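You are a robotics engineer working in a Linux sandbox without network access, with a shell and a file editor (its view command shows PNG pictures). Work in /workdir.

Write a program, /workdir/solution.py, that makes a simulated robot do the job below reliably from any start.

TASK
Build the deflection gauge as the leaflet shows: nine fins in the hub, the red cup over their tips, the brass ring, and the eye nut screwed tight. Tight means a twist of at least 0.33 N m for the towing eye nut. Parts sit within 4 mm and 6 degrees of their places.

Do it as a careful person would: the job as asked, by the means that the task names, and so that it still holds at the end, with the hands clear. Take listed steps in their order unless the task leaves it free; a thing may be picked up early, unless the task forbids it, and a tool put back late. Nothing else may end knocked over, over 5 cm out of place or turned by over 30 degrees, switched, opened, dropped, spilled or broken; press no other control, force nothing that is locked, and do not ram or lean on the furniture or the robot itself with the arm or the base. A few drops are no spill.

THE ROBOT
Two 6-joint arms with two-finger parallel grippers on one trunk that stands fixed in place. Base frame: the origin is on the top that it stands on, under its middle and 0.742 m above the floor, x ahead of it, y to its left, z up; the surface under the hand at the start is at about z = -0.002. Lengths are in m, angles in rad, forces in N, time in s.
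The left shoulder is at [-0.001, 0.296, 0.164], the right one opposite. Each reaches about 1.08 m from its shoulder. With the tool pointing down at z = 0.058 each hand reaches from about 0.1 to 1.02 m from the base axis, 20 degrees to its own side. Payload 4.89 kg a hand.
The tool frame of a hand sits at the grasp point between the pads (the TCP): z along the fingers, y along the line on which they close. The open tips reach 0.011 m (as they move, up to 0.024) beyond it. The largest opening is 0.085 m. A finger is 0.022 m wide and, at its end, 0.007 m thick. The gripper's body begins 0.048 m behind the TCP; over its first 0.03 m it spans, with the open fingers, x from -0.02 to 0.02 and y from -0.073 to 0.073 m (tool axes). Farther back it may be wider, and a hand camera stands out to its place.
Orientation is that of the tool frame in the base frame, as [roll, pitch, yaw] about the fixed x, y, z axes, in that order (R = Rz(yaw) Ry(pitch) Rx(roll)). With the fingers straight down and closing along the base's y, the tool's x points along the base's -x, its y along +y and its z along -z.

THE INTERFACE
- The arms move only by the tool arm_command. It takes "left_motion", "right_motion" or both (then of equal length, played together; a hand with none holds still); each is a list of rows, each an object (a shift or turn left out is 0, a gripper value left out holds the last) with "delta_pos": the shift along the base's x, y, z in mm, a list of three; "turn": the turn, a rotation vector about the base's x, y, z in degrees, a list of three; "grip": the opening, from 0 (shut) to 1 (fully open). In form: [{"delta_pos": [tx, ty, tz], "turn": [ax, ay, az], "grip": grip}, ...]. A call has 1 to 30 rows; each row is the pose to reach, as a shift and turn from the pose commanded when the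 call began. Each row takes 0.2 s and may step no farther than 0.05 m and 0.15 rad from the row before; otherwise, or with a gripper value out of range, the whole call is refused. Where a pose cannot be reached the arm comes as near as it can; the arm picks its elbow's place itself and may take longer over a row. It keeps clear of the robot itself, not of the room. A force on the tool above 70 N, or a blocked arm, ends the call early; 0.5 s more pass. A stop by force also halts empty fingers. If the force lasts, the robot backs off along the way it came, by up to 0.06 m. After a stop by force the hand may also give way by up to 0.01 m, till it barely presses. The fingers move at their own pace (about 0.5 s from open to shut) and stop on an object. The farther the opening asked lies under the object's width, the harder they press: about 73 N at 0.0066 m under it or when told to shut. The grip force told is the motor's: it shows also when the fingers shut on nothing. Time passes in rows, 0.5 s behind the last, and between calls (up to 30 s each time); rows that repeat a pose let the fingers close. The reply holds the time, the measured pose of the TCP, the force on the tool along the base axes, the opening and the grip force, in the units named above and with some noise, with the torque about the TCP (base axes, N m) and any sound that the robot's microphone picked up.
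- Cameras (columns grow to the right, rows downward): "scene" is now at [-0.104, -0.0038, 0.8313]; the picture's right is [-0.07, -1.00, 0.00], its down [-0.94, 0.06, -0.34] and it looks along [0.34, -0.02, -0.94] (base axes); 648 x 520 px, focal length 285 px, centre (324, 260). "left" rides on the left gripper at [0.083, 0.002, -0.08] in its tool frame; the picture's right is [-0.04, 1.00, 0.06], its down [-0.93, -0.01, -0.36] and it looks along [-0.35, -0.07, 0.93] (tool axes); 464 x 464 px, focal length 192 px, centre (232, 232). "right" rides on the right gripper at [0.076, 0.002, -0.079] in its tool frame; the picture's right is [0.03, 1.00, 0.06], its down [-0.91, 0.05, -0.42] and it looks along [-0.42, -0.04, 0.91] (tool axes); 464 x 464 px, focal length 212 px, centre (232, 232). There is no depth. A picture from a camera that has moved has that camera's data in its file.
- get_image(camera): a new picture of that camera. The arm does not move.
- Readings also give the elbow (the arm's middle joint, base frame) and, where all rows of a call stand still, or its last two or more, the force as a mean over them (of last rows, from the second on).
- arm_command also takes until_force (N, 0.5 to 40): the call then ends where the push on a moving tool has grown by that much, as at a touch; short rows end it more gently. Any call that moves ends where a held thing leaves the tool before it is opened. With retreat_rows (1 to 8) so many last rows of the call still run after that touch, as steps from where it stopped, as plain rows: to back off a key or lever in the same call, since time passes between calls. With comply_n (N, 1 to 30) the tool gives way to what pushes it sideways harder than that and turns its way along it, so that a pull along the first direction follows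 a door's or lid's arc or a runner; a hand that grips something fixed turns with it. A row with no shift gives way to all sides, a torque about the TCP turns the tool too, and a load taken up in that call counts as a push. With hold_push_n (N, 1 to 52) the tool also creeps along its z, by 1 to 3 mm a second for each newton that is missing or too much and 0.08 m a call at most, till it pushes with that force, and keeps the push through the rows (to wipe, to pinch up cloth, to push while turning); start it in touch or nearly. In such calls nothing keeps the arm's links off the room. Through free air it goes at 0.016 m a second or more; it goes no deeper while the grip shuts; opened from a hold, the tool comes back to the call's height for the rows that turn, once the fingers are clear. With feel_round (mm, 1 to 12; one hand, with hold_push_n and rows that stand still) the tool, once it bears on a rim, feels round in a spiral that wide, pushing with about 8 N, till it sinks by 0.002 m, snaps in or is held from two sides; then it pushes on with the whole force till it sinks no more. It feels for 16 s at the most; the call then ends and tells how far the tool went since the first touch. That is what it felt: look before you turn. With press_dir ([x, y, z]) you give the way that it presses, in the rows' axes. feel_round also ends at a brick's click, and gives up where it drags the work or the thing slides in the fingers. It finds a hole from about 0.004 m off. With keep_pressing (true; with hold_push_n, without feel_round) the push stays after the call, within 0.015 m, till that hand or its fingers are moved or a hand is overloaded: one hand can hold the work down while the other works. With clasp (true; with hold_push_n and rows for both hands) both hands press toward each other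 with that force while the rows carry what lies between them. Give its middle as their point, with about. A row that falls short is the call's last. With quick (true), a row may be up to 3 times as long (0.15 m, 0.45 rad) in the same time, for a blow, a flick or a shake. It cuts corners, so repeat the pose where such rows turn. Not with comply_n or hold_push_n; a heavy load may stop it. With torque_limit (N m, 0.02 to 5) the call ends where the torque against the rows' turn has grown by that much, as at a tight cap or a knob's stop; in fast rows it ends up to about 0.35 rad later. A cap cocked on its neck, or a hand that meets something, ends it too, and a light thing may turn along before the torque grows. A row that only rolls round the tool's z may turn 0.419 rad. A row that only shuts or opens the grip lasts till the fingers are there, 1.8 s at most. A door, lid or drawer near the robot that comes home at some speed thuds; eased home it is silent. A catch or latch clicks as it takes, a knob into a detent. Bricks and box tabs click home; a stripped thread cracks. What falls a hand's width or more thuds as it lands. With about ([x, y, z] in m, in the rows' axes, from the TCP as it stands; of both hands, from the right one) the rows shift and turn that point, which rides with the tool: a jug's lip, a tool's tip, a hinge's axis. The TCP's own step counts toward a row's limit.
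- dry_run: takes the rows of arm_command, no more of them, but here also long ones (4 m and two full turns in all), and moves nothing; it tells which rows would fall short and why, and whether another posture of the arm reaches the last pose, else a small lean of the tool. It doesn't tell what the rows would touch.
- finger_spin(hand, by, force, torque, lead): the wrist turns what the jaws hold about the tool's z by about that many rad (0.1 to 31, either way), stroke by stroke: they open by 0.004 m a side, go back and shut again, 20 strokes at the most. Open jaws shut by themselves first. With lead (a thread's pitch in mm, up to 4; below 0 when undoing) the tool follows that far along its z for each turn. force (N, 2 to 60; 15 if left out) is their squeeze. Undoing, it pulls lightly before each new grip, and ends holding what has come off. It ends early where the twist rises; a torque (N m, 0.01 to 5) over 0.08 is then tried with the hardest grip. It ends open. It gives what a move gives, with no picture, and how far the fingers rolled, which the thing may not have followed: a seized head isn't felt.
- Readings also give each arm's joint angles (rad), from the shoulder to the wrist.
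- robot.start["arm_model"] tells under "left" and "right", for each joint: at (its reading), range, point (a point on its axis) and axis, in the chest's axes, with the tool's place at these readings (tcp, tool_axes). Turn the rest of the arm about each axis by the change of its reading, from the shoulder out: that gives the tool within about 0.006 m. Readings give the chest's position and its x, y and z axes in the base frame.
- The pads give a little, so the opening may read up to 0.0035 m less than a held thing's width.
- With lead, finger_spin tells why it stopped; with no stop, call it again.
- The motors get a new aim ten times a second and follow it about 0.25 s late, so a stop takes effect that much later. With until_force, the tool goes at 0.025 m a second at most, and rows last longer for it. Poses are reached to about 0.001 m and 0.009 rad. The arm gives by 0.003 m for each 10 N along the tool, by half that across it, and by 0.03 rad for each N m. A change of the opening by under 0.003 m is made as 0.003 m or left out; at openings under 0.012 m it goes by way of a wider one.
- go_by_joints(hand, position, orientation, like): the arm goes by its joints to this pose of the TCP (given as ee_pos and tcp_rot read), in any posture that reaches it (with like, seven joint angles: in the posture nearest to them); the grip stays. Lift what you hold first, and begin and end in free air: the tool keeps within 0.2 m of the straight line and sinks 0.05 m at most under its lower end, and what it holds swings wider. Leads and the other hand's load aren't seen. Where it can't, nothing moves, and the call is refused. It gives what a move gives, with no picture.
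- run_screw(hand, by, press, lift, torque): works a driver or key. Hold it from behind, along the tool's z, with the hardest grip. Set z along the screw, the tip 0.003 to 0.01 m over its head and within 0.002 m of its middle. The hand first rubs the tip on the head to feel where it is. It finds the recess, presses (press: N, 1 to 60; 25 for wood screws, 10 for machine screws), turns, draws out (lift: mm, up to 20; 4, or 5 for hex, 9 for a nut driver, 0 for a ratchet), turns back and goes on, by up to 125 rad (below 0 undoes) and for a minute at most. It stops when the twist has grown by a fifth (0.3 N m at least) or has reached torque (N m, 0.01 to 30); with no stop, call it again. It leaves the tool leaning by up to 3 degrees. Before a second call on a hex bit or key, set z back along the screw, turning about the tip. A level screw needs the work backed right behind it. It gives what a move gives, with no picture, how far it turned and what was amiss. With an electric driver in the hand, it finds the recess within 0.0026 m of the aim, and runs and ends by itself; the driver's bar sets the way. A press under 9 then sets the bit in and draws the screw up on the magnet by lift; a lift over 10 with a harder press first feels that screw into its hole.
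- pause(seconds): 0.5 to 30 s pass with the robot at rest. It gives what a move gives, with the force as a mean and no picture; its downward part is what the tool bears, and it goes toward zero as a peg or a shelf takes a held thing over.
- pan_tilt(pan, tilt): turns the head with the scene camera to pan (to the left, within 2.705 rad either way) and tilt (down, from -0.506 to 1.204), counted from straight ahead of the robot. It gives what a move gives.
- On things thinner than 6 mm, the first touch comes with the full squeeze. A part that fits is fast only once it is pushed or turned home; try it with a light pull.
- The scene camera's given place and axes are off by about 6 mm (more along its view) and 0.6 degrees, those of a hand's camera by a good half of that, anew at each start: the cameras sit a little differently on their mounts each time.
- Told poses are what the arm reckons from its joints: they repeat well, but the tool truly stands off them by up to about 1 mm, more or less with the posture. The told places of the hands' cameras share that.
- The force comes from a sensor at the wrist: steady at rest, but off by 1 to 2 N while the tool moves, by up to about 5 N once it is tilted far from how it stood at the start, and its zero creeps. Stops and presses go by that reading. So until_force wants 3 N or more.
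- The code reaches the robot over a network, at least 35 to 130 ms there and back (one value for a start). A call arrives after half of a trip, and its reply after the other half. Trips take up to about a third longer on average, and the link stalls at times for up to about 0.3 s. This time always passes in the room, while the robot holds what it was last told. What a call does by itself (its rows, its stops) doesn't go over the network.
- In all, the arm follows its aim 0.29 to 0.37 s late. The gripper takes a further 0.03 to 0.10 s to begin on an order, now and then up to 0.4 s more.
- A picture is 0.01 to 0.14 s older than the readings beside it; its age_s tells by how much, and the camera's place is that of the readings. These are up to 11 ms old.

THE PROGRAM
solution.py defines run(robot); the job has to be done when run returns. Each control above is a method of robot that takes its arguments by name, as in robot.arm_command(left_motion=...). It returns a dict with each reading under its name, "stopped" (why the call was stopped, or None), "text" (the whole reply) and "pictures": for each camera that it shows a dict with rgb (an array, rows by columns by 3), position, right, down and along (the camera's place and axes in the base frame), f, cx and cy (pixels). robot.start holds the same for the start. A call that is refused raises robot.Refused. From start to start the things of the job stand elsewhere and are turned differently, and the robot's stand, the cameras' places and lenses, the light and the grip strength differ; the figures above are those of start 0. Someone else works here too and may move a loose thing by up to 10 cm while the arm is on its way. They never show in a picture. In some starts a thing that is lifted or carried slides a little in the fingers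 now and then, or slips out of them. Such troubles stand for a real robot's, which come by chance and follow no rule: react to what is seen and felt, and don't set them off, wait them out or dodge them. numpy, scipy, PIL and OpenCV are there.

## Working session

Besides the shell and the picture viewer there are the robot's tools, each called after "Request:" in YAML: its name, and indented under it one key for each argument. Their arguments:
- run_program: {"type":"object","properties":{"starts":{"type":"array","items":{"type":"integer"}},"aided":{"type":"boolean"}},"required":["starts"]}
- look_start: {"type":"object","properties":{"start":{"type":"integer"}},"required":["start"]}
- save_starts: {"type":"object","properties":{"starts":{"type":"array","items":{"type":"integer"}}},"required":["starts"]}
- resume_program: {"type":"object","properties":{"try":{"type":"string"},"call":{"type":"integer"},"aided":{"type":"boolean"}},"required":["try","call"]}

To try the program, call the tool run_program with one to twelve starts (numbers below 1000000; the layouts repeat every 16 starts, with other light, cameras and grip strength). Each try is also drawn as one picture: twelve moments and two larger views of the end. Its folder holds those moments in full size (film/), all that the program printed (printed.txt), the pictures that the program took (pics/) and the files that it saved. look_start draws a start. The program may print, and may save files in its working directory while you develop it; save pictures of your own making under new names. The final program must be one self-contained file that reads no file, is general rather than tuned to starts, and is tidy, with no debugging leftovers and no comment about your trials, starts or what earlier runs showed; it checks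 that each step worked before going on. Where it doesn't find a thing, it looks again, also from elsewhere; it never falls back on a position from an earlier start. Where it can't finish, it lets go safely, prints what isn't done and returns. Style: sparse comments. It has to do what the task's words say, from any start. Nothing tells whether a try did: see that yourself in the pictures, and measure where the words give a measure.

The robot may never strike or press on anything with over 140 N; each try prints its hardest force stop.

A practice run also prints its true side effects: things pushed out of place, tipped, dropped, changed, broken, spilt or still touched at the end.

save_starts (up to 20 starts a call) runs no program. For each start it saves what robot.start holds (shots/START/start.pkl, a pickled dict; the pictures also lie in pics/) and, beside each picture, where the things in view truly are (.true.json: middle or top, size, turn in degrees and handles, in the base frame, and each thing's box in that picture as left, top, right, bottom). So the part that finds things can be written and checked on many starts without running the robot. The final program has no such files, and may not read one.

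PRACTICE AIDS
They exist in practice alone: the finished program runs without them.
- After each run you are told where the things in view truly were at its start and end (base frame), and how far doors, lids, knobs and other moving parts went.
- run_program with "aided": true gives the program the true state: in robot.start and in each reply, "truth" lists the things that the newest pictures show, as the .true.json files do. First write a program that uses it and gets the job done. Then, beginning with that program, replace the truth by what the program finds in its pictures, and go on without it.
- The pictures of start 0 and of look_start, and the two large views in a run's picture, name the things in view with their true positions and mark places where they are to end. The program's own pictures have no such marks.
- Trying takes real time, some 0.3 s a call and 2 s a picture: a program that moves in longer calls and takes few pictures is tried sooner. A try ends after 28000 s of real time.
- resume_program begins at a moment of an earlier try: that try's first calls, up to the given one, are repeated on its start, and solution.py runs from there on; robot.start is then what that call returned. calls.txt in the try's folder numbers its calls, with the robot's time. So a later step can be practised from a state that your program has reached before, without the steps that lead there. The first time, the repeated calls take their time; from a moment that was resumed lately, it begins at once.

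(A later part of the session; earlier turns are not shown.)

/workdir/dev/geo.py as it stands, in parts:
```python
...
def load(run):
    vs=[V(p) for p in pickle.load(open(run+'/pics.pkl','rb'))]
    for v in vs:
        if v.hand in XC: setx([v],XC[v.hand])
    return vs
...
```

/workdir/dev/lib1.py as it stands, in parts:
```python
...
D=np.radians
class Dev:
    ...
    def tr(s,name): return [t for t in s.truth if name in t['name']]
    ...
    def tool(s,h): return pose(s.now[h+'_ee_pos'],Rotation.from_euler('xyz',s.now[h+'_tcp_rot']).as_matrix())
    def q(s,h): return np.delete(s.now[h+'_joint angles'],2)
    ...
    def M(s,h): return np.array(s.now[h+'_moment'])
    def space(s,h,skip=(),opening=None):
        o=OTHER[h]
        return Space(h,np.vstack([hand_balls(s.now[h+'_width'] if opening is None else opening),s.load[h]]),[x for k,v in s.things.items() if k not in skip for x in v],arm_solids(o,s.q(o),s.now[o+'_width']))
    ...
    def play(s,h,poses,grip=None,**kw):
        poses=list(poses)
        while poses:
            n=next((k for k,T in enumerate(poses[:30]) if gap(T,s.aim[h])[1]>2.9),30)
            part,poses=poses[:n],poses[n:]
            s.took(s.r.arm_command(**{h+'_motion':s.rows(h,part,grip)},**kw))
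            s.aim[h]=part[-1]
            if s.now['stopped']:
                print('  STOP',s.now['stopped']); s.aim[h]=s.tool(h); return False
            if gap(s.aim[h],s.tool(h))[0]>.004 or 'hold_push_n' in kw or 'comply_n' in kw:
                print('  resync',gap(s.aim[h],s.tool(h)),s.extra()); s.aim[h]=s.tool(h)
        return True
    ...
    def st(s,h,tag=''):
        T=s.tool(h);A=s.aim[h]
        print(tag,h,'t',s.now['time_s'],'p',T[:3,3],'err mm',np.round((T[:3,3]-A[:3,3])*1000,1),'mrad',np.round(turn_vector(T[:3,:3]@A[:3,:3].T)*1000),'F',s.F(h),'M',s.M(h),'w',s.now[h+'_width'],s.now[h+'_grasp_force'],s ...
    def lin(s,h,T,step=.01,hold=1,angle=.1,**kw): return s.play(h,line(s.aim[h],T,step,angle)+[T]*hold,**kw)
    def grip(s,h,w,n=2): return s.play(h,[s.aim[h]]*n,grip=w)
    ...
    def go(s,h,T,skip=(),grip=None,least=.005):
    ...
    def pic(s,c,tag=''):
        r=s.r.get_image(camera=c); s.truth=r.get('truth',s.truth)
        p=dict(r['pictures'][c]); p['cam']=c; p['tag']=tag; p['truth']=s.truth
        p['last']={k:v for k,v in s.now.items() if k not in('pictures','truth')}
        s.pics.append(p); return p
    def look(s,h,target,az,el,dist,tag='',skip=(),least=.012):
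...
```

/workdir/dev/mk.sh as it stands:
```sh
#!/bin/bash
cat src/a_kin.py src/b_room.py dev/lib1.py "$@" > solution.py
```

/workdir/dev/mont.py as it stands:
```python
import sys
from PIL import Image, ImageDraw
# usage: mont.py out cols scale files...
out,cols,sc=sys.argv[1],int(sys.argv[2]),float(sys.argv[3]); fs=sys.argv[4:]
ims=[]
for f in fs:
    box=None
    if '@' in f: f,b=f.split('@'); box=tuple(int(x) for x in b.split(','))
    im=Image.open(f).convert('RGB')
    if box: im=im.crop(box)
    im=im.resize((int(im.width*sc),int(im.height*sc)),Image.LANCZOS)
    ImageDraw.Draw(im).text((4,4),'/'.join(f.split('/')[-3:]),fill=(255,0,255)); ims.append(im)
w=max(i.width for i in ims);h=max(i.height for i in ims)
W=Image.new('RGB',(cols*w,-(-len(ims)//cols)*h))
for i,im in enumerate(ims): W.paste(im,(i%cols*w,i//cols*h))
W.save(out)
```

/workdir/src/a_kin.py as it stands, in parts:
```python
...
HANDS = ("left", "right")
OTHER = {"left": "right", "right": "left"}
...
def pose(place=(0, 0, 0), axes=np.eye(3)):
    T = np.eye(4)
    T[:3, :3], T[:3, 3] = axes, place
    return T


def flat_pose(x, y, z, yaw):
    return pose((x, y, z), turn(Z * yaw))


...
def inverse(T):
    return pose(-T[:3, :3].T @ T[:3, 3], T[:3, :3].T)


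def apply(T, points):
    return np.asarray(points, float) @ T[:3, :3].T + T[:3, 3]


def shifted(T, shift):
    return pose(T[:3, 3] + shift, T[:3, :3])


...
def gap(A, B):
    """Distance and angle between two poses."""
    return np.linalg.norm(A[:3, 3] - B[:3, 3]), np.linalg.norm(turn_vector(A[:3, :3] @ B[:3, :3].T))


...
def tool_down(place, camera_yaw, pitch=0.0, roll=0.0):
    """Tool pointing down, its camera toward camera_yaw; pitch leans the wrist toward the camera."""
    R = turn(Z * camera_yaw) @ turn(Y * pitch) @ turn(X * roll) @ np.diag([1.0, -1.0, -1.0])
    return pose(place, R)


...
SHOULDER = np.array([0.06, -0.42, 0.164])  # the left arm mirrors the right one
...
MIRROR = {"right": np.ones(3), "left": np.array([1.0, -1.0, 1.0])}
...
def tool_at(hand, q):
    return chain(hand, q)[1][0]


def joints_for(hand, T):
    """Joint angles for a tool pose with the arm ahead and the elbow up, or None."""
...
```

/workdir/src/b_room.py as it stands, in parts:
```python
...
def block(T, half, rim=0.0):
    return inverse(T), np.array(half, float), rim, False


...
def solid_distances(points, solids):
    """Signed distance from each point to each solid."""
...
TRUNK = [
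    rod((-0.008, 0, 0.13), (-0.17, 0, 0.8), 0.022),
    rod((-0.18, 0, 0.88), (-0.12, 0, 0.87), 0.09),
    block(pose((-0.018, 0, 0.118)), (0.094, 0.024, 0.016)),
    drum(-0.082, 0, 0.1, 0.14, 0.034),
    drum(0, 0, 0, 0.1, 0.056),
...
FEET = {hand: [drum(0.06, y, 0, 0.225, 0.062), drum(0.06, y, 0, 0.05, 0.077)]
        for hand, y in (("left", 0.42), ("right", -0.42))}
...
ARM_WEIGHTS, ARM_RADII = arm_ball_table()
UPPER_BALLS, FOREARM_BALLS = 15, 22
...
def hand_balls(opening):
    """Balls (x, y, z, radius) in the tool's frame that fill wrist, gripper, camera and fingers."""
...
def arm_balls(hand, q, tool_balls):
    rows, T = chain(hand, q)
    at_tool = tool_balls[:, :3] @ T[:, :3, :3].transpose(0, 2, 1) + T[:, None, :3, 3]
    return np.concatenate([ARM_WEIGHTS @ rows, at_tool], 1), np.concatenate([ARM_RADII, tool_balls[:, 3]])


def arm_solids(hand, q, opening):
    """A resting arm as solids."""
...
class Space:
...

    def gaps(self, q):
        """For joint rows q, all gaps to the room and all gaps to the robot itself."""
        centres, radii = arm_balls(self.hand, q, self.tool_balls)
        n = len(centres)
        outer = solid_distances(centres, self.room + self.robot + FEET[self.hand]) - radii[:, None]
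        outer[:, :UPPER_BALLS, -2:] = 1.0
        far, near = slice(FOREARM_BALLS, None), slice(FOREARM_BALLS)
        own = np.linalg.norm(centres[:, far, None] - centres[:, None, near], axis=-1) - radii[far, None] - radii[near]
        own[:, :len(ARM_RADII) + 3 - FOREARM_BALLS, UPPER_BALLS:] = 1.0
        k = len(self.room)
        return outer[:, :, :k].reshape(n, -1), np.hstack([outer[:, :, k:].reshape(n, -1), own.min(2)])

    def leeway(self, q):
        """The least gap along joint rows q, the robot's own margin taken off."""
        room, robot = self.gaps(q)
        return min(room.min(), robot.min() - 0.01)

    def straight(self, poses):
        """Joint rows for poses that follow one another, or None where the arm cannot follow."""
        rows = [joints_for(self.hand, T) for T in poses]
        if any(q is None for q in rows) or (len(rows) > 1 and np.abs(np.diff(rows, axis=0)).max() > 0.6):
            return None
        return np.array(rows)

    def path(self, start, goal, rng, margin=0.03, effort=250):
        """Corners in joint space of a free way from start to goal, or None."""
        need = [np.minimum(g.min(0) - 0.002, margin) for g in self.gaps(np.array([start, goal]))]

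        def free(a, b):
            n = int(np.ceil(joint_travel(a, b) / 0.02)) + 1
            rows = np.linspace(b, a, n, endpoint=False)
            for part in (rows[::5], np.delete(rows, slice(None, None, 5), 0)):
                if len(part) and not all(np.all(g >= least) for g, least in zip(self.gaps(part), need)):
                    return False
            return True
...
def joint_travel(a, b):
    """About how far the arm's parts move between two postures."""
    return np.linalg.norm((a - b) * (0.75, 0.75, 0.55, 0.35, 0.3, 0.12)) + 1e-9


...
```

View /workdir/dev/b.png

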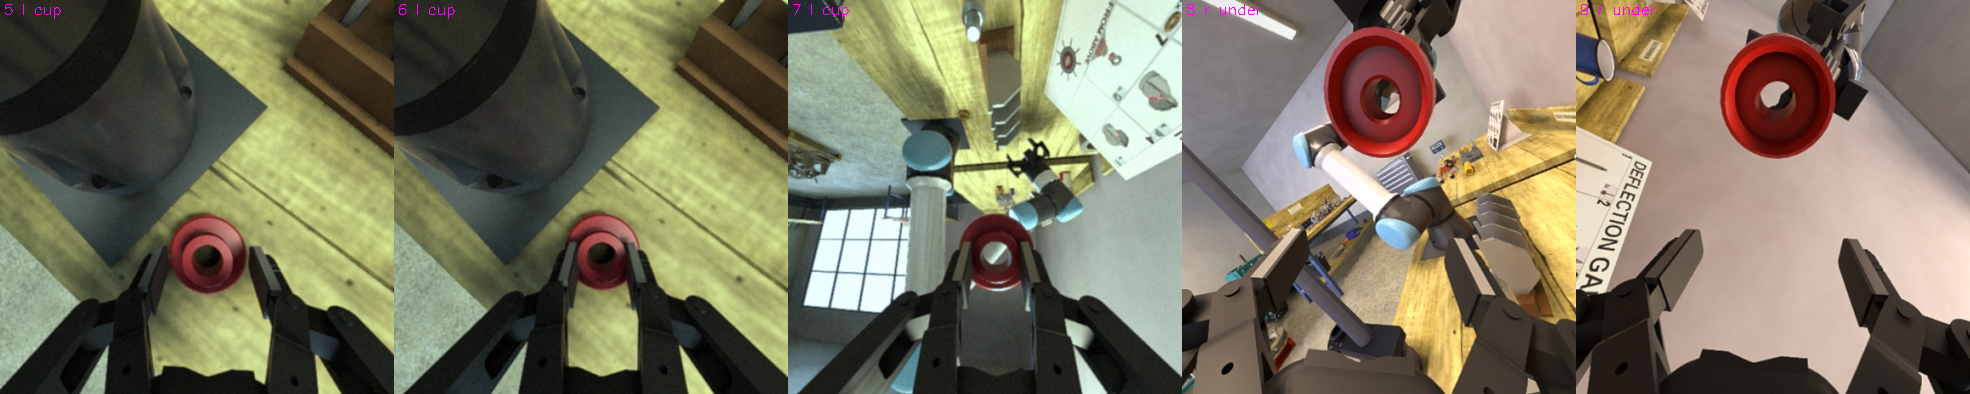

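View /workdir/dev/a.png

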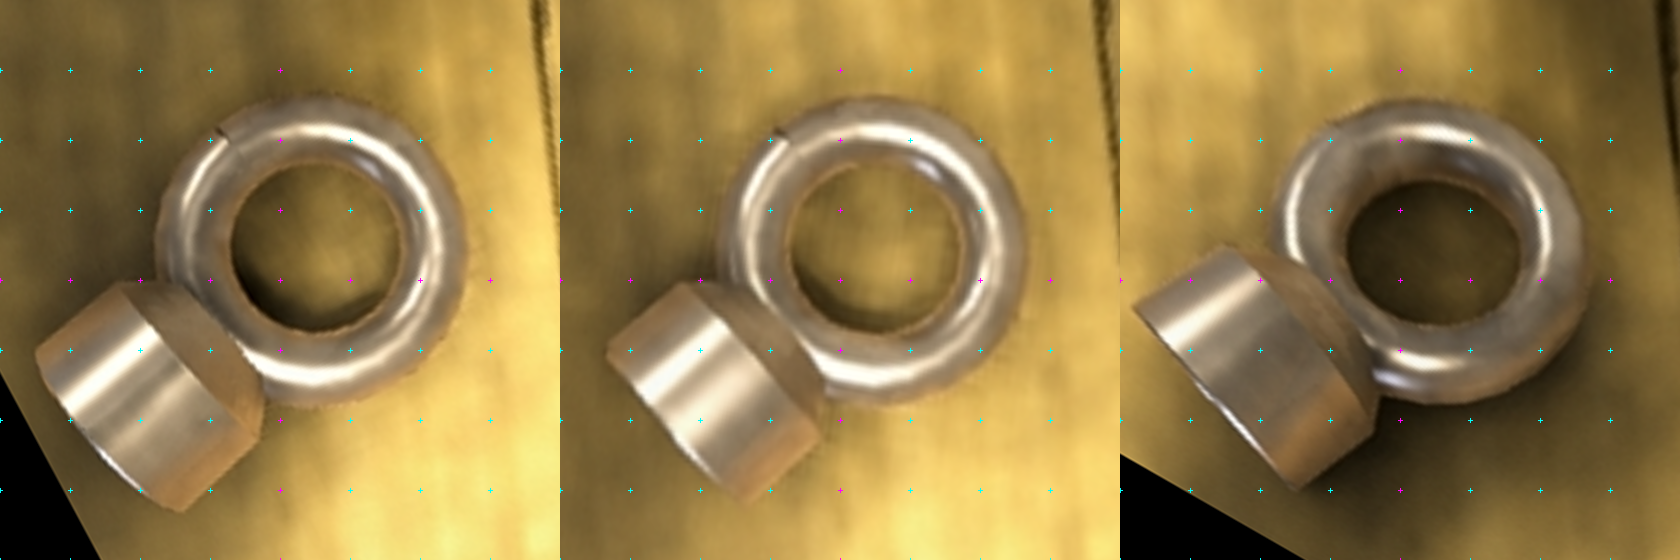

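```bash
cd /workdir
cat > dev/e4.py <<'E'
def feas(b,h,poses,skip,op):
    sp=b.space(h,skip,op); sp.robot=TRUNK+FEET[OTHER[h]]; q=sp.straight(poses)
    return -1 if q is None else sp.leeway(q)
def park(b,h):
    b.go(h,tool_at(h,np.array([0.1,-.3,1.6,1.3,1.57,b.q(h)[5]*.9])))
def near(b,name,p): return min(b.tr(name),key=lambda t:np.linalg.norm(np.array(t['centre'])-p))
def brief(t): return t['centre'],t['yaw'],t['tilt']
def main(b):
    t=b.tr('hub')[0]; s=t['size'][2]/.213; z=t['foot_top_z'][0]; hub=np.array([*t['centre'][:2],z]); hy=t['yaw']-90
    fins={i:flat_pose(*t['centre'],D(t['yaw']))@pose((-.03*s,0,-.08*s)) for i,t in enumerate(b.tr('gauge fin'))}
    for k in range(9):
        S=flat_pose(*hub,D(hy+40*k))@pose((.0143*s,0,.008*s)); C=[]
        for i,F in fins.items():
            for h in HANDS:
                G=tool_down((.034*s,0,.135*s),0)
                C.append((min(feas(b,h,[F@G,shifted(F@G,Z*.08)],[('fin',i)],.016),feas(b,h,[S@G,shifted(S@G,Z*.08)],[],.016),.004)+1e-4*np.linalg.norm(F[:3,3]-SHOULDER*MIRROR[h]),i,h))
        l,i,h=max(C); F=fins.pop(i); print('fin',k,i,h,round(l,4))
        park(b,OTHER[h])
        assert b.go(h,shifted(F@G,Z*.07),grip=.016)
        b.lin(h,F@G); b.grip(h,0,3); b.lin(h,shifted(F@G,Z*.05)); del b.things['fin',i]
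        b.load[h]=np.array([[*apply(inverse(G),(x*s,0,zz*s)),.008] for x,zz in [(.006,zz) for zz in np.arange(.006,.16,.015)]+[(.025,.03),(.04,.05),(.054,.065),(.054,.085),(.054,.105)]])
        A=S@pose((.03,0,.04))@G
        assert b.go(h,A,least=0)
        b.lin(h,shifted(S@G,Z*.026),hold=2)
        b.lin(h,shifted(S@G,-Z*.004),step=.002,until_force=4); d=(b.tool(h)[2,3]-(S@G)[2,3])*1000
        print('  depth',round(d,1),b.F(h),b.M(h))
        if d>3:
            p=b.tool(h)[:3,3]
            b.play(h,[b.aim[h]]*2,hold_push_n=8,feel_round=3); print('  moved',S[:3,:3].T@(b.tool(h)[:3,3]-p)*1000,b.F(h),b.M(h),b.now['time_s'])
        b.grip(h,.016); b.lin(h,shifted(b.aim[h],Z*.07)); b.load[h]=np.zeros((0,4))
        print('  ',brief(near(b,'gauge fin',apply(S,(.03,0,.08)))),apply(S,(.03*s,0,.08*s)),brief(b.tr('hub')[0]))
        b.things['in',k]=[block(S@pose((.03*s,0,.085*s)),(.03*s,.0025,.03*s)),block(S@pose((.012*s,0,.08*s)),(.012*s,.0025,.07*s))]
    print('CALL fins done',b.now['time_s'])
    for name,c,hz,seat in(('cup',[.03,.274],.0205,.155),('ring',[.173,-.309],.002,.186)):
        C=[]; c=np.array([*c,z])
        for h in HANDS:
            for yaw in range(0,360,15):
                for pitch in(0,-25,25):
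                    T=tool_down(c+Z*(hz+.011*abs(np.sin(D(pitch)))),D(yaw),D(pitch))@pose((0,0,-.0232))
                    l=feas(b,h,[T,shifted(T,Z*.06)],[name,'table'],.05)
                    if l>.003: C.append((abs(pitch)-min(l,.03)*100-(30 if name=='cup' and h=='left' else 0),h,yaw,pitch,T))
        _,h,yaw,pitch,T=min(C,key=lambda c:c[0]); print(name,h,yaw,pitch); park(b,OTHER[h])
        assert b.go(h,shifted(T,Z*.06),grip=.05)
        b.pic(h,name); b.lin(h,T); b.grip(h,0,3); b.st(h,'shut'); b.pic(h,name); b.lin(h,shifted(T,Z*.06)); b.things.pop(name,None)
        b.load[h]=np.array([[0,0,.025,.033]])
        for yaw in range(0,360,30):
            S=flat_pose(*(hub+Z*seat),D(yaw))@pose(-c)@T
            if feas(b,h,[S,shifted(S,Z*.08)],list(b.things)[1:],.04)>.01 and b.go(h,shifted(S,Z*(.25-seat)),least=0): break
        b.lin(h,shifted(S,Z*(.216-seat))); b.pic(h,name); b.st(h,'over')
        b.lin(h,shifted(S,-Z*.006),step=.003,until_force=6); print('  depth',(b.tool(h)[2,3]-S[2,3])*1000); b.st(h,'down'); print(b.tr(name))
        b.play(h,[b.aim[h]]*8,hold_push_n=10,press_dir=[0,0,-1]); print('  depth',(b.tool(h)[2,3]-S[2,3])*1000); b.st(h,'push'); b.pic(h,name)
        b.grip(h,.05); b.lin(h,shifted(b.aim[h],Z*.07)); b.load[h]=np.zeros((0,4)); b.pic(h,name); print(b.tr(name))
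    for az,el,d in((0,10,.12),(60,30,.12),(100,50,.16)): b.look(h,hub+Z*.17,az,el,d,'stack')
E
dev/mk.sh dev/e4.py
```

```text
(no output)
```

Request:
run_program:
  starts: [0]
  aided: true

```text
start 0: the program crashed; ended at 3 s after 2 calls; force stops 0; side effects: none; picture: runs/008_start0/film.png
truly, at the start (base frame, m): gauge hub and shaft middle [0.189, 0.033, 0.104], turned -23.0 degrees; gauge fin middle [0.247, 0.32, 0.086], turned 0.0 degrees; gauge fin middle [0.247, 0.277, 0.086], turned 0.0 degrees; gauge fin middle [0.247, 0.233, 0.086], turned 0.0 degrees; gauge fin middle [0.247, 0.19, 0.086], turned 3.0 degrees; gauge fin middle [0.247, 0.146, 0.086], turned 0.0 degrees; gauge fin middle [0.289, -0.121, 0.086], turned 5.0 degrees; gauge fin middle [0.293, -0.164, 0.086], turned 5.0 degrees; gauge fin middle [0.297, -0.208, 0.086], turned 5.0 degrees; gauge fin middle [0.301, -0.251, 0.086], turned 5.0 degrees; red fin cup middle [0.03, 0.274, 0.014], turned 112.0 degrees; towing eye nut middle [0.306, -0.37, 0.008], turned 132.0 degrees; leaflet middle [0.476, -0.035, 0.127], turned -85.0 degrees; duct tape middle [0.637, -0.437, 0.021], turned 59.0 degrees; lid middle [0.669, -0.814, 0.146], turned -69.0 degrees; penetrating oil can middle [0.669, -0.814, 0.076], turned -69.0 degrees
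truly, at the end (base frame, m): gauge hub and shaft middle [0.189, 0.033, 0.104], turned -23.0 degrees; gauge fin middle [0.247, 0.32, 0.086], turned 0.0 degrees; gauge fin middle [0.247, 0.277, 0.086], turned 0.0 degrees; gauge fin middle [0.247, 0.233, 0.086], turned 0.0 degrees; gauge fin middle [0.247, 0.19, 0.086], turned 3.0 degrees; gauge fin middle [0.247, 0.146, 0.086], turned 0.0 degrees; gauge fin middle [0.289, -0.121, 0.086], turned 5.0 degrees; gauge fin middle [0.293, -0.164, 0.086], turned 5.0 degrees; gauge fin middle [0.297, -0.208, 0.086], turned 5.0 degrees; gauge fin middle [0.301, -0.251, 0.086], turned 5.0 degrees; red fin cup middle [0.03, 0.274, 0.014], turned 112.0 degrees; towing eye nut middle [0.306, -0.37, 0.008], turned 132.0 degrees; duct tape middle [0.637, -0.437, 0.021], turned 59.0 degrees; lid middle [0.669, -0.814, 0.146], turned -69.0 degrees; penetrating oil can middle [0.669, -0.814, 0.076], turned -69.0 degrees
fin 0 0 right 0.0041
Traceback (most recent call last):
  File "solution.py", line 442, in run
    try: main(b)
         ~~~~^^^
  File "solution.py", line 462, in main
    assert b.go(h,shifted(F@G,Z*.07),grip=.016)
           ~~~~^^^^^^^^^^^^^^^^^^^^^^^^^^^^^^^^
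AssertionError
```

```bash
cd /workdir; python3 - <<'E'
s=open('dev/e4.py').read()
s=s.replace('''def park(b,h):
    b.go(h,tool_at(h,np.array([0.1,-.3,1.6,1.3,1.57,b.q(h)[5]*.9])))''','''def park(b,o,poses):
    h=OTHER[o]; Q=np.array([joints_for(h,T) for T in poses]); c,r=arm_balls(h,Q,hand_balls(.05))
    def clear(q): return (solid_distances(c,arm_solids(o,q,.085))-r[:,None]).min()
    if clear(b.q(o))>.06: return
    sp=b.space(o); C=[]
    for q1 in np.arange(-1.2,2.3,.2):
        for q2,q3 in((-.3,1.5),(-.7,1.7),(0,1.0),(-.4,1.0)):
            q=np.array([q1,q2,q3,q2+q3,1.57,b.q(o)[5]*.9])
            if sp.leeway(q)>.012: C.append((-min(clear(q),.08)*20+joint_travel(q,b.q(o)),q))
    for _,q in sorted(C,key=lambda c:c[0])[:8]:
        if b.go(o,tool_at(o,q)): print('  parked',o,q,clear(q)); return''')
s=s.replace("        park(b,OTHER[h])\n","        park(b,OTHER[h],[F@G,shifted(F@G,Z*.08),S@G,shifted(S@G,Z*.08)])\n").replace("park(b,OTHER[h])\n","park(b,OTHER[h],[T,shifted(T,Z*.06),tool_down(hub+Z*.25,np.pi)])\n")
open('dev/e4.py','w').write(s)
E
dev/mk.sh dev/e4.py
```

```text
(no output)
```

Request:
run_program:
  starts: [0]
  aided: true

```text
start 0: the program crashed; ended at 161 s after 64 calls; force stops 0; side effects: mandrel fin is still touched; picture: runs/009_start0/film.png
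truly, at the start (base frame, m): gauge hub and shaft middle [0.189, 0.033, 0.104], turned -23.0 degrees; gauge fin middle [0.247, 0.32, 0.086], turned 0.0 degrees; gauge fin middle [0.247, 0.277, 0.086], turned 0.0 degrees; gauge fin middle [0.247, 0.233, 0.086], turned 0.0 degrees; gauge fin middle [0.247, 0.19, 0.086], turned 3.0 degrees; gauge fin middle [0.247, 0.146, 0.086], turned 0.0 degrees; gauge fin middle [0.289, -0.121, 0.086], turned 5.0 degrees; gauge fin middle [0.293, -0.164, 0.086], turned 5.0 degrees; gauge fin middle [0.297, -0.208, 0.086], turned 5.0 degrees; gauge fin middle [0.301, -0.251, 0.086], turned 5.0 degrees; red fin cup middle [0.03, 0.274, 0.014], turned 112.0 degrees; towing eye nut middle [0.306, -0.37, 0.008], turned 132.0 degrees; leaflet middle [0.476, -0.035, 0.127], turned -85.0 degrees; duct tape middle [0.637, -0.437, 0.021], turned 59.0 degrees; lid middle [0.669, -0.814, 0.146], turned -69.0 degrees; penetrating oil can middle [0.669, -0.814, 0.076], turned -69.0 degrees
truly, at the end (base frame, m): gauge hub and shaft middle [0.19, 0.034, 0.104], turned -23.0 degrees; gauge fin middle [0.129, -0.116, 0.034], turned -112.0 degrees; gauge fin middle [0.203, -0.009, 0.086], turned -73.0 degrees; gauge fin middle [0.234, 0.04, 0.086], turned 7.0 degrees; gauge fin middle [0.247, 0.19, 0.086], turned 3.0 degrees; gauge fin middle [0.247, 0.146, 0.086], turned 0.0 degrees; gauge fin middle [0.289, -0.121, 0.086], turned 5.0 degrees; gauge fin middle [0.293, -0.164, 0.086], turned 5.0 degrees; gauge fin middle [0.297, -0.208, 0.136], turned 5.0 degrees; gauge fin middle [0.227, 0.01, 0.086], turned -33.0 degrees; red fin cup middle [0.03, 0.274, 0.014], turned 112.0 degrees; brass thrust ring middle [0.173, -0.309, 0.003], turned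 39.0 degrees; towing eye nut middle [0.306, -0.37, 0.008], turned 132.0 degrees; wooden fin holder middle [0.279, -0.187, 0.015], turned -85.0 degrees; leaflet middle [0.476, -0.035, 0.127], turned -85.0 degrees; duct tape middle [0.637, -0.437, 0.021], turned 59.0 degrees
at64(0.0027065791629261953)) []
  STOP stopped in row 2 (right hand): the force on the tool changed by as much as was asked; the commanded pose now lies on the row's line, as far along as the tool got
  depth 32.7 [0.1 0.  1.3] [ 0.07 -0.05  0.02]
  resync (np.float64(0.0034713109915419558), np.float64(0.013404376527775356)) ['the right tool went since the first touch: [0.0011, -0.0028, -0.0001]']
  moved [ 2.6469  2.2099 -0.4   ] [0.5 2.6 7.8] [ 0.38 -0.13  0.01] 47.6
   ([0.129, -0.116, 0.034], -112.0, 54) [ 0.1717 -0.0078  0.086 ] ([0.19, 0.034, 0.104], -23.0, 0)
fin 1 1 right 0.0008
  STOP stopped in row 3 (right hand): the force on the tool changed by as much as was asked; the commanded pose now lies on the row's line, as far along as the tool got
  depth 25.2 [-0.1 -0.6  0.4] [ 0.07 -0.07  0.  ]
  STOP stopped in row 2 (right hand): it sank and bears again, or is held from two sides; the commanded pose is now the measured one
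  moved [ -0.215    1.0069 -25.2   ] [-0.4  0.1  1. ] [-0.05  0.03 -0.01] 81.0
   ([0.203, -0.009, 0.086], -73.0, 0) [ 0.202  -0.0094  0.086 ] ([0.19, 0.034, 0.104], -23.0, 0)
fin 2 8 left 0.0008
  parked right [ 1.     -0.7     1.7     1.      1.57   -0.8604] 0.10345986866950989
  STOP stopped in row 16 (left hand): the force on the tool changed by as much as was asked; the commanded pose now lies on the row's line, as far along as the tool got
  depth -0.2 [-0.2 -0.2  1.2] [ 0.13 -0.08  0.01]
   ([0.227, 0.01, 0.086], -33.0, 0) [0.2262 0.0089 0.086 ] ([0.19, 0.034, 0.104], -23.0, 0)
fin 3 2 right 0.0008
  parked left [ 1.2    -0.7     1.7     1.      1.57   -2.5605] 0.10520267868041992
  STOP stopped in row 16 (right hand): the force on the tool changed by as much as was asked; the commanded pose now lies on the row's line, as far along as the tool got
  depth -0.4 [ 0.  -0.1  1.3] [ 0.06 -0.02 -0.02]
   ([0.234, 0.04, 0.086], 7.0, 0) [0.233  0.0384 0.086 ] ([0.19, 0.034, 0.104], -23.0, 0)
fin 4 7 left 0.0008
  parked right [ 1.2   -0.3    1.5    1.2    1.57  -2.106] 0.08480127120018005
  no path
Traceback (most recent call last):
  File "solution.py", line 442, in run
    try: main(b)
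         ~~~~^^^
  File "solution.py", line 475, in main
    assert b.go(h,A,least=0)
           ~~~~^^^^^^^^^^^^^
AssertionError
```

```bash
cd /workdir; head -5 runs/009_start0/printed.txt | cut -c1-300; head -16 runs/009_start0/calls.txt | tr '\n' ';'; ls runs/009_start0/film; python3 dev/mont.py dev/a.png 4 1.3 $(for f in $(ls runs/009_start0/film/0[1-4]*); do echo $f@150,60,520,360; done)
```

```text
fin 0 0 right 0.0041
  parked left [0.2    0.     1.     1.     1.57   0.4113] 0.08000371241569519
  resync (np.float64(0.006715386615368108), np.float64(0.0027065791629261953)) []
  STOP stopped in row 2 (right hand): the force on the tool changed by as much as was asked; the commanded pose now lies on the row's line, as far along as the tool got
  depth 32.7 [0.1 0.  1.3] [ 0.07 -0.05  0.02]
1 0.2 s dry_run;2 2.8 s arm_command;3 3.0 s dry_run;4 8.9 s arm_command;5 12.3 s arm_command;6 14.8 s arm_command;7 16.2 s arm_command;8 18.1 s arm_command;9 18.3 s dry_run;10 24.9 s arm_command;11 27.4 s arm_command;12 29.3 s arm_command;13 30.3 s arm_command;14 47.6 s arm_command;15 49.3 s arm_command;16 51.7 s arm_command;00_0s.png
01_15s.png
02_30s.png
03_57s.png
04_70s.png
05_81s.png
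06_88s.png
07_100s.png
08_113s.png
09_126s.png
10_143s.png
11_161s.png
```

View /workdir/dev/a.png

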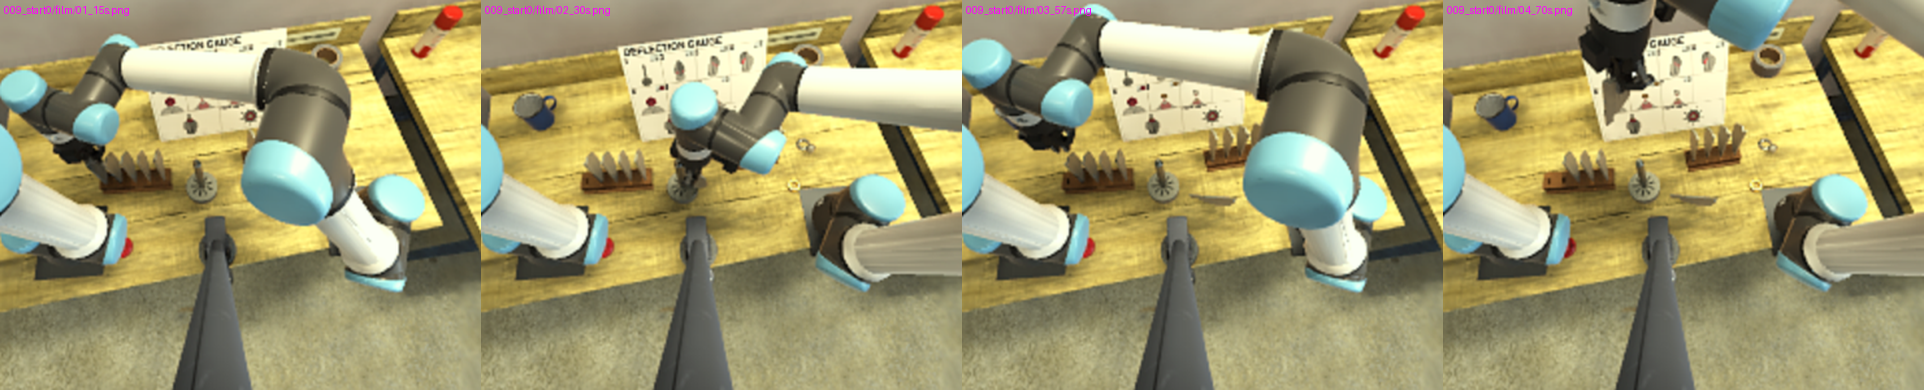

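```bash
cd /workdir; cat > dev/e5.py <<'E'
def main(b):
    h='right'; T=b.tool(h); b.st(h); b.pic(h,'x')
    t=min(b.tr('gauge fin'),key=lambda t:np.linalg.norm(np.array(t['centre'])-T[:3,3])); print(t, apply(inverse(T),t['centre']))
E
dev/mk.sh dev/e5.py
```

```text
(no output)
```

Request:
resume_program:
  try: "009_start0"
  call: 10
  aided: true

```text
start 0: the program ran to its end; ended at 25 s after 1 calls; force stops 0; side effects: mandrel fin is still touched; picture: runs/010_start0/film.png
truly, at the start (base frame, m): gauge hub and shaft middle [0.189, 0.033, 0.104], turned -23.0 degrees; gauge fin middle [0.247, 0.32, 0.086], turned 0.0 degrees; gauge fin middle [0.247, 0.277, 0.086], turned 0.0 degrees; gauge fin middle [0.247, 0.233, 0.086], turned 0.0 degrees; gauge fin middle [0.247, 0.19, 0.086], turned 3.0 degrees; gauge fin middle [0.247, 0.146, 0.086], turned 0.0 degrees; gauge fin middle [0.289, -0.121, 0.086], turned 5.0 degrees; gauge fin middle [0.293, -0.164, 0.086], turned 5.0 degrees; gauge fin middle [0.297, -0.208, 0.086], turned 5.0 degrees; gauge fin middle [0.301, -0.251, 0.086], turned 5.0 degrees; red fin cup middle [0.03, 0.274, 0.014], turned 112.0 degrees; towing eye nut middle [0.306, -0.37, 0.008], turned 132.0 degrees; leaflet middle [0.476, -0.035, 0.127], turned -85.0 degrees; duct tape middle [0.637, -0.437, 0.021], turned 59.0 degrees; lid middle [0.669, -0.814, 0.146], turned -69.0 degrees; penetrating oil can middle [0.669, -0.814, 0.076], turned -69.0 degrees
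truly, at the end (base frame, m): gauge hub and shaft middle [0.189, 0.033, 0.104], turned -23.0 degrees; gauge fin middle [0.16, -0.036, 0.296], turned -113.0 degrees; gauge fin middle [0.247, 0.277, 0.086], turned 0.0 degrees; gauge fin middle [0.247, 0.233, 0.086], turned 0.0 degrees; gauge fin middle [0.247, 0.19, 0.086], turned 3.0 degrees; gauge fin middle [0.247, 0.146, 0.086], turned 0.0 degrees; gauge fin middle [0.289, -0.121, 0.086], turned 5.0 degrees; gauge fin middle [0.293, -0.164, 0.086], turned 5.0 degrees; gauge fin middle [0.297, -0.208, 0.086], turned 5.0 degrees; gauge fin middle [0.301, -0.251, 0.086], turned 5.0 degrees; red fin cup middle [0.03, 0.274, 0.014], turned 112.0 degrees; brass thrust ring middle [0.173, -0.309, 0.003], turned 39.0 degrees; towing eye nut middle [0.306, -0.37, 0.008], turned 132.0 degrees; wooden fin holder middle [0.279, -0.187, 0.015], turned -85.0 degrees; leaflet middle [0.476, -0.035, 0.127], turned -85.0 degrees; wooden fin holder middle [0.232, 0.233, 0.015], turned -90.0 degrees
 right t 24.9 p [ 0.1586 -0.0394  0.3507] err mm [0. 0. 0.] mrad [0. 0. 0.] F [ 0.  -0.5 -0.4] M [0.06 0.   0.02] w 0.0053 70.4 
{'name': 'gauge fin', 'centre': [0.16, -0.036, 0.296], 'size': [0.06, 0.005, 0.16], 'yaw': -113.0, 'tilt': 0, 'foot_top_z': [0.216, 0.376]} [-0.0035  0.0001  0.0547]
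```

Request:
resume_program:
  try: "009_start0"
  call: 12
  aided: true

```text
start 0: the program ran to its end; ended at 29 s after 1 calls; force stops 0; side effects: mandrel fin is still touched; picture: runs/011_start0/film.png
truly, at the start (base frame, m): gauge hub and shaft middle [0.189, 0.033, 0.104], turned -23.0 degrees; gauge fin middle [0.247, 0.32, 0.086], turned 0.0 degrees; gauge fin middle [0.247, 0.277, 0.086], turned 0.0 degrees; gauge fin middle [0.247, 0.233, 0.086], turned 0.0 degrees; gauge fin middle [0.247, 0.19, 0.086], turned 3.0 degrees; gauge fin middle [0.247, 0.146, 0.086], turned 0.0 degrees; gauge fin middle [0.289, -0.121, 0.086], turned 5.0 degrees; gauge fin middle [0.293, -0.164, 0.086], turned 5.0 degrees; gauge fin middle [0.297, -0.208, 0.086], turned 5.0 degrees; gauge fin middle [0.301, -0.251, 0.086], turned 5.0 degrees; red fin cup middle [0.03, 0.274, 0.014], turned 112.0 degrees; towing eye nut middle [0.306, -0.37, 0.008], turned 132.0 degrees; leaflet middle [0.476, -0.035, 0.127], turned -85.0 degrees; duct tape middle [0.637, -0.437, 0.021], turned 59.0 degrees; lid middle [0.669, -0.814, 0.146], turned -69.0 degrees; penetrating oil can middle [0.669, -0.814, 0.076], turned -69.0 degrees
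truly, at the end (base frame, m): gauge hub and shaft middle [0.189, 0.033, 0.104], turned -23.0 degrees; gauge fin middle [0.172, -0.008, 0.112], turned -113.0 degrees; gauge fin middle [0.247, 0.277, 0.086], turned 0.0 degrees; gauge fin middle [0.247, 0.233, 0.086], turned 0.0 degrees; gauge fin middle [0.247, 0.19, 0.086], turned 3.0 degrees; gauge fin middle [0.247, 0.146, 0.086], turned 0.0 degrees; gauge fin middle [0.289, -0.121, 0.086], turned 5.0 degrees; gauge fin middle [0.293, -0.164, 0.086], turned 5.0 degrees; gauge fin middle [0.297, -0.208, 0.086], turned 5.0 degrees; gauge fin middle [0.301, -0.251, 0.086], turned 5.0 degrees; red fin cup middle [0.03, 0.274, 0.014], turned 112.0 degrees; brass thrust ring middle [0.173, -0.309, 0.003], turned 39.0 degrees; towing eye nut middle [0.306, -0.37, 0.008], turned 132.0 degrees; wooden fin holder middle [0.279, -0.187, 0.015], turned -85.0 degrees; wooden fin holder middle [0.232, 0.233, 0.015], turned -90.0 degrees; leaflet middle [0.476, -0.035, 0.127], turned -85.0 degrees
 right t 29.3 p [ 0.1699 -0.0114  0.1667] err mm [0. 0. 0.] mrad [0. 0. 0.] F [-0.3  0.1 -0.6] M [-0.04 -0.07  0.  ] w 0.0053 70.3 
{'name': 'gauge fin', 'centre': [0.172, -0.008, 0.112], 'size': [0.06, 0.005, 0.16], 'yaw': -113.0, 'tilt': 0, 'foot_top_z': [0.032, 0.192]} [-0.0037 -0.0006  0.0547]
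```

```bash
cd /workdir; python3 - <<'E'
s=open('src/b_room.py').read()
a=s.index('    def gaps(self, q):'); b=s.index('    def leeway')
s=s[:a]+'''    def gaps(self, q):
        """For joint rows q, the gaps of the arm's sections to the room's solids and to the robot itself."""
        centres, radii = arm_balls(self.hand, q, self.tool_balls)
        n, k = len(centres), len(self.room)
        outer = solid_distances(centres, self.room + self.robot + FEET[self.hand]) - radii[:, None]
        outer[:, :UPPER_BALLS, -2:] = 1.0
        outer = np.minimum.reduceat(outer, (0, UPPER_BALLS, len(ARM_RADII) + 4), axis=1)
        far, near = slice(FOREARM_BALLS, None), slice(FOREARM_BALLS)
        own = np.linalg.norm(centres[:, far, None] - centres[:, None, near], axis=-1) - radii[far, None] - radii[near]
        own[:, :len(ARM_RADII) + 3 - FOREARM_BALLS, UPPER_BALLS:] = 1.0
        return outer[:, :, :k].reshape(n, -1), np.hstack([outer[:, :, k:].reshape(n, -1), own.min((1, 2))[:, None]])

'''+s[b:]
s=s.replace('''    def path(self, start, goal, rng, margin=0.03, effort=250):
        """Corners in joint space of a free way from start to goal, or None."""
''','''    def path(self, start, goal, rng):
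        """Corners in joint space of a free way from start to goal, or None."""
        for margin, effort in ((0.025, 0), (0.014, 0), (0.02, 200), (0.007, 400)):
            corners = self.search(start, goal, rng, margin, effort)
            if corners:
                return corners
        return None

    def search(self, start, goal, rng, margin, effort):
''')
open('src/b_room.py','w').write(s)
s=open('dev/e4.py').read()
s=s.replace('''        b.lin(h,shifted(S@G,Z*.026),hold=2)
''','''        t=near(b,'gauge fin',apply(b.tool(h),(0,0,.055))); e=apply(G@inverse(b.tool(h)),t['centre'])-np.array([.03,0,.08])*s
        if np.linalg.norm(e)>.0015 or t['tilt']: print('  SLID',e,t); G=pose(-e*[1,0,1])@G
        b.lin(h,shifted(S@G,Z*.04),hold=2)
''')
open('dev/e4.py','w').write(s)
s=open('dev/lib1.py').read()
s=s.replace("if gap(s.aim[h],s.tool(h))[0]>.004 or","if (not poses and gap(s.aim[h],s.tool(h))[0]>.004) or")
open('dev/lib1.py','w').write(s)
E
dev/mk.sh dev/e4.py
```

```text
(no output)
```

Request:
run_program:
  starts: [0]
  aided: true

```text
start 0: the program ran to its end; ended at 406 s after 170 calls; force stops 0; side effects: none; picture: runs/012_start0/film.png
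truly, at the start (base frame, m): gauge hub and shaft middle [0.189, 0.033, 0.104], turned -23.0 degrees; gauge fin middle [0.247, 0.32, 0.086], turned 0.0 degrees; gauge fin middle [0.247, 0.277, 0.086], turned 0.0 degrees; gauge fin middle [0.247, 0.233, 0.086], turned 0.0 degrees; gauge fin middle [0.247, 0.19, 0.086], turned 3.0 degrees; gauge fin middle [0.247, 0.146, 0.086], turned 0.0 degrees; gauge fin middle [0.289, -0.121, 0.086], turned 5.0 degrees; gauge fin middle [0.293, -0.164, 0.086], turned 5.0 degrees; gauge fin middle [0.297, -0.208, 0.086], turned 5.0 degrees; gauge fin middle [0.301, -0.251, 0.086], turned 5.0 degrees; red fin cup middle [0.03, 0.274, 0.014], turned 112.0 degrees; towing eye nut middle [0.306, -0.37, 0.008], turned 132.0 degrees; leaflet middle [0.476, -0.035, 0.127], turned -85.0 degrees; duct tape middle [0.637, -0.437, 0.021], turned 59.0 degrees; lid middle [0.669, -0.814, 0.146], turned -69.0 degrees; penetrating oil can middle [0.669, -0.814, 0.076], turned -69.0 degrees
truly, at the end (base frame, m): gauge hub and shaft middle [0.191, 0.032, 0.104], turned -23.0 degrees; gauge fin middle [0.174, -0.01, 0.086], turned -113.0 degrees; gauge fin middle [0.205, -0.011, 0.086], turned -72.0 degrees; gauge fin middle [0.236, 0.038, 0.086], turned 8.0 degrees; gauge fin middle [0.194, 0.077, 0.086], turned 87.0 degrees; gauge fin middle [0.038, 0.059, 0.028], turned 161.0 degrees; gauge fin middle [0.151, 0.012, 0.086], turned -153.0 degrees; gauge fin middle [0.164, 0.068, 0.086], turned 127.0 degrees; gauge fin middle [0.222, 0.065, 0.086], turned 47.0 degrees; gauge fin middle [0.23, 0.008, 0.086], turned -33.0 degrees; red fin cup middle [0.192, 0.032, 0.172], turned 112.0 degrees; brass thrust ring middle [0.191, 0.032, 0.192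], turned 40.0 degrees; towing eye nut middle [0.306, -0.37, 0.008], turned 132.0 degrees; leaflet middle [0.476, -0.035, 0.127], turned -85.0 degrees; wooden fin holder middle [0.232, 0.232, 0.015], turned -90.0 degrees; wooden fin holder middle [0.279, -0.187, 0.015], turned -85.0 degrees
s line, as far along as the tool got
  depth 25.024858461602044
down left t 354.8 p [0.1839 0.0242 0.2242] err mm [0. 0. 0.] mrad [0. 0. 0.] F [-0.2 -1.3  0.4] M [ 0.03 -0.19 -0.1 ] w 0.0352 72.6 ["stopped in row 14 (left hand): the force on the tool changed by as much as was asked; the commanded pose now lies on the row's line, as far along as the tool got"]
[{'name': 'red fin cup', 'centre': [0.189, 0.033, 0.196], 'size': [0.061, 0.061, 0.031], 'yaw': 112.0, 'tilt': 0, 'foot_top_z': [0.18, 0.212]}]
  resync (np.float64(0.002360084744241186), np.float64(0.009979887967148698)) []
  depth 23.024858461602044
push left t 357.1 p [0.185  0.0236 0.2222] err mm [0. 0. 0.] mrad [0. 0. 0.] F [ 3.9 -2.8  7.5] M [ 0.16 -0.38 -0.09] w 0.0352 72.5 
  resync (np.float64(0.004528796749689707), np.float64(0.012037599084714301)) []
[{'name': 'red fin cup', 'centre': [0.192, 0.032, 0.172], 'size': [0.061, 0.061, 0.031], 'yaw': 112.0, 'tilt': 0, 'foot_top_z': [0.156, 0.187]}]
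ring left 15 0
  parked right [ 1.8   -0.3    1.5    1.2    1.57   1.071] 0.04745389699935913
shut left t 378.3 p [ 0.1735 -0.3091  0.0237] err mm [ 0.5 -0.1  0.5] mrad [-2. -6. -2.] F [-0.1 -0.3  0.9] M [ 0.02 -0.01  0.  ] w 0.0373 72.5 
over left t 385.4 p [0.1895 0.0323 0.2395] err mm [ 0.5 -0.7  0.3] mrad [-2. -6. -2.] F [-0.9 -0.4 -0.5] M [ 0.05 -0.12  0.02] w 0.0373 72.8 
  STOP stopped in row 11 (left hand): the force on the tool changed by as much as was asked; the commanded pose now lies on the row's line, as far along as the tool got
  depth 7.800000000000002
down left t 388.2 p [0.1898 0.0325 0.217 ] err mm [0. 0. 0.] mrad [0. 0. 0.] F [ 0.8 -1.2  0.3] M [ 0.09 -0.09  0.01] w 0.0373 72.3 ["stopped in row 11 (left hand): the force on the tool changed by as much as was asked; the commanded pose now lies on the row's line, as far along as the tool got"]
[{'name': 'brass thrust ring', 'centre': [0.189, 0.032, 0.196], 'size': [0.037, 0.037, 0.01], 'yaw': 40.0, 'tilt': 0, 'foot_top_z': [0.191, 0.202]}]
  resync (np.float64(0.004333589736004087), np.float64(0.0040000000000000036)) []
  depth 3.700000000000009
push left t 390.5 p [0.1912 0.0326 0.2129] err mm [0. 0. 0.] mrad [0. 0. 0.] F [5.  1.6 9.5] M [ 0.06 -0.09  0.02] w 0.0373 72.1 
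[{'name': 'brass thrust ring', 'centre': [0.191, 0.032, 0.192], 'size': [0.037, 0.037, 0.01], 'yaw': 40.0, 'tilt': 0, 'foot_top_z': [0.187, 0.198]}]
cannot look left stack 0 10 0.12 0
  resync (np.float64(0.0042644659800662316), np.float64(0.003315660742963249)) []
```

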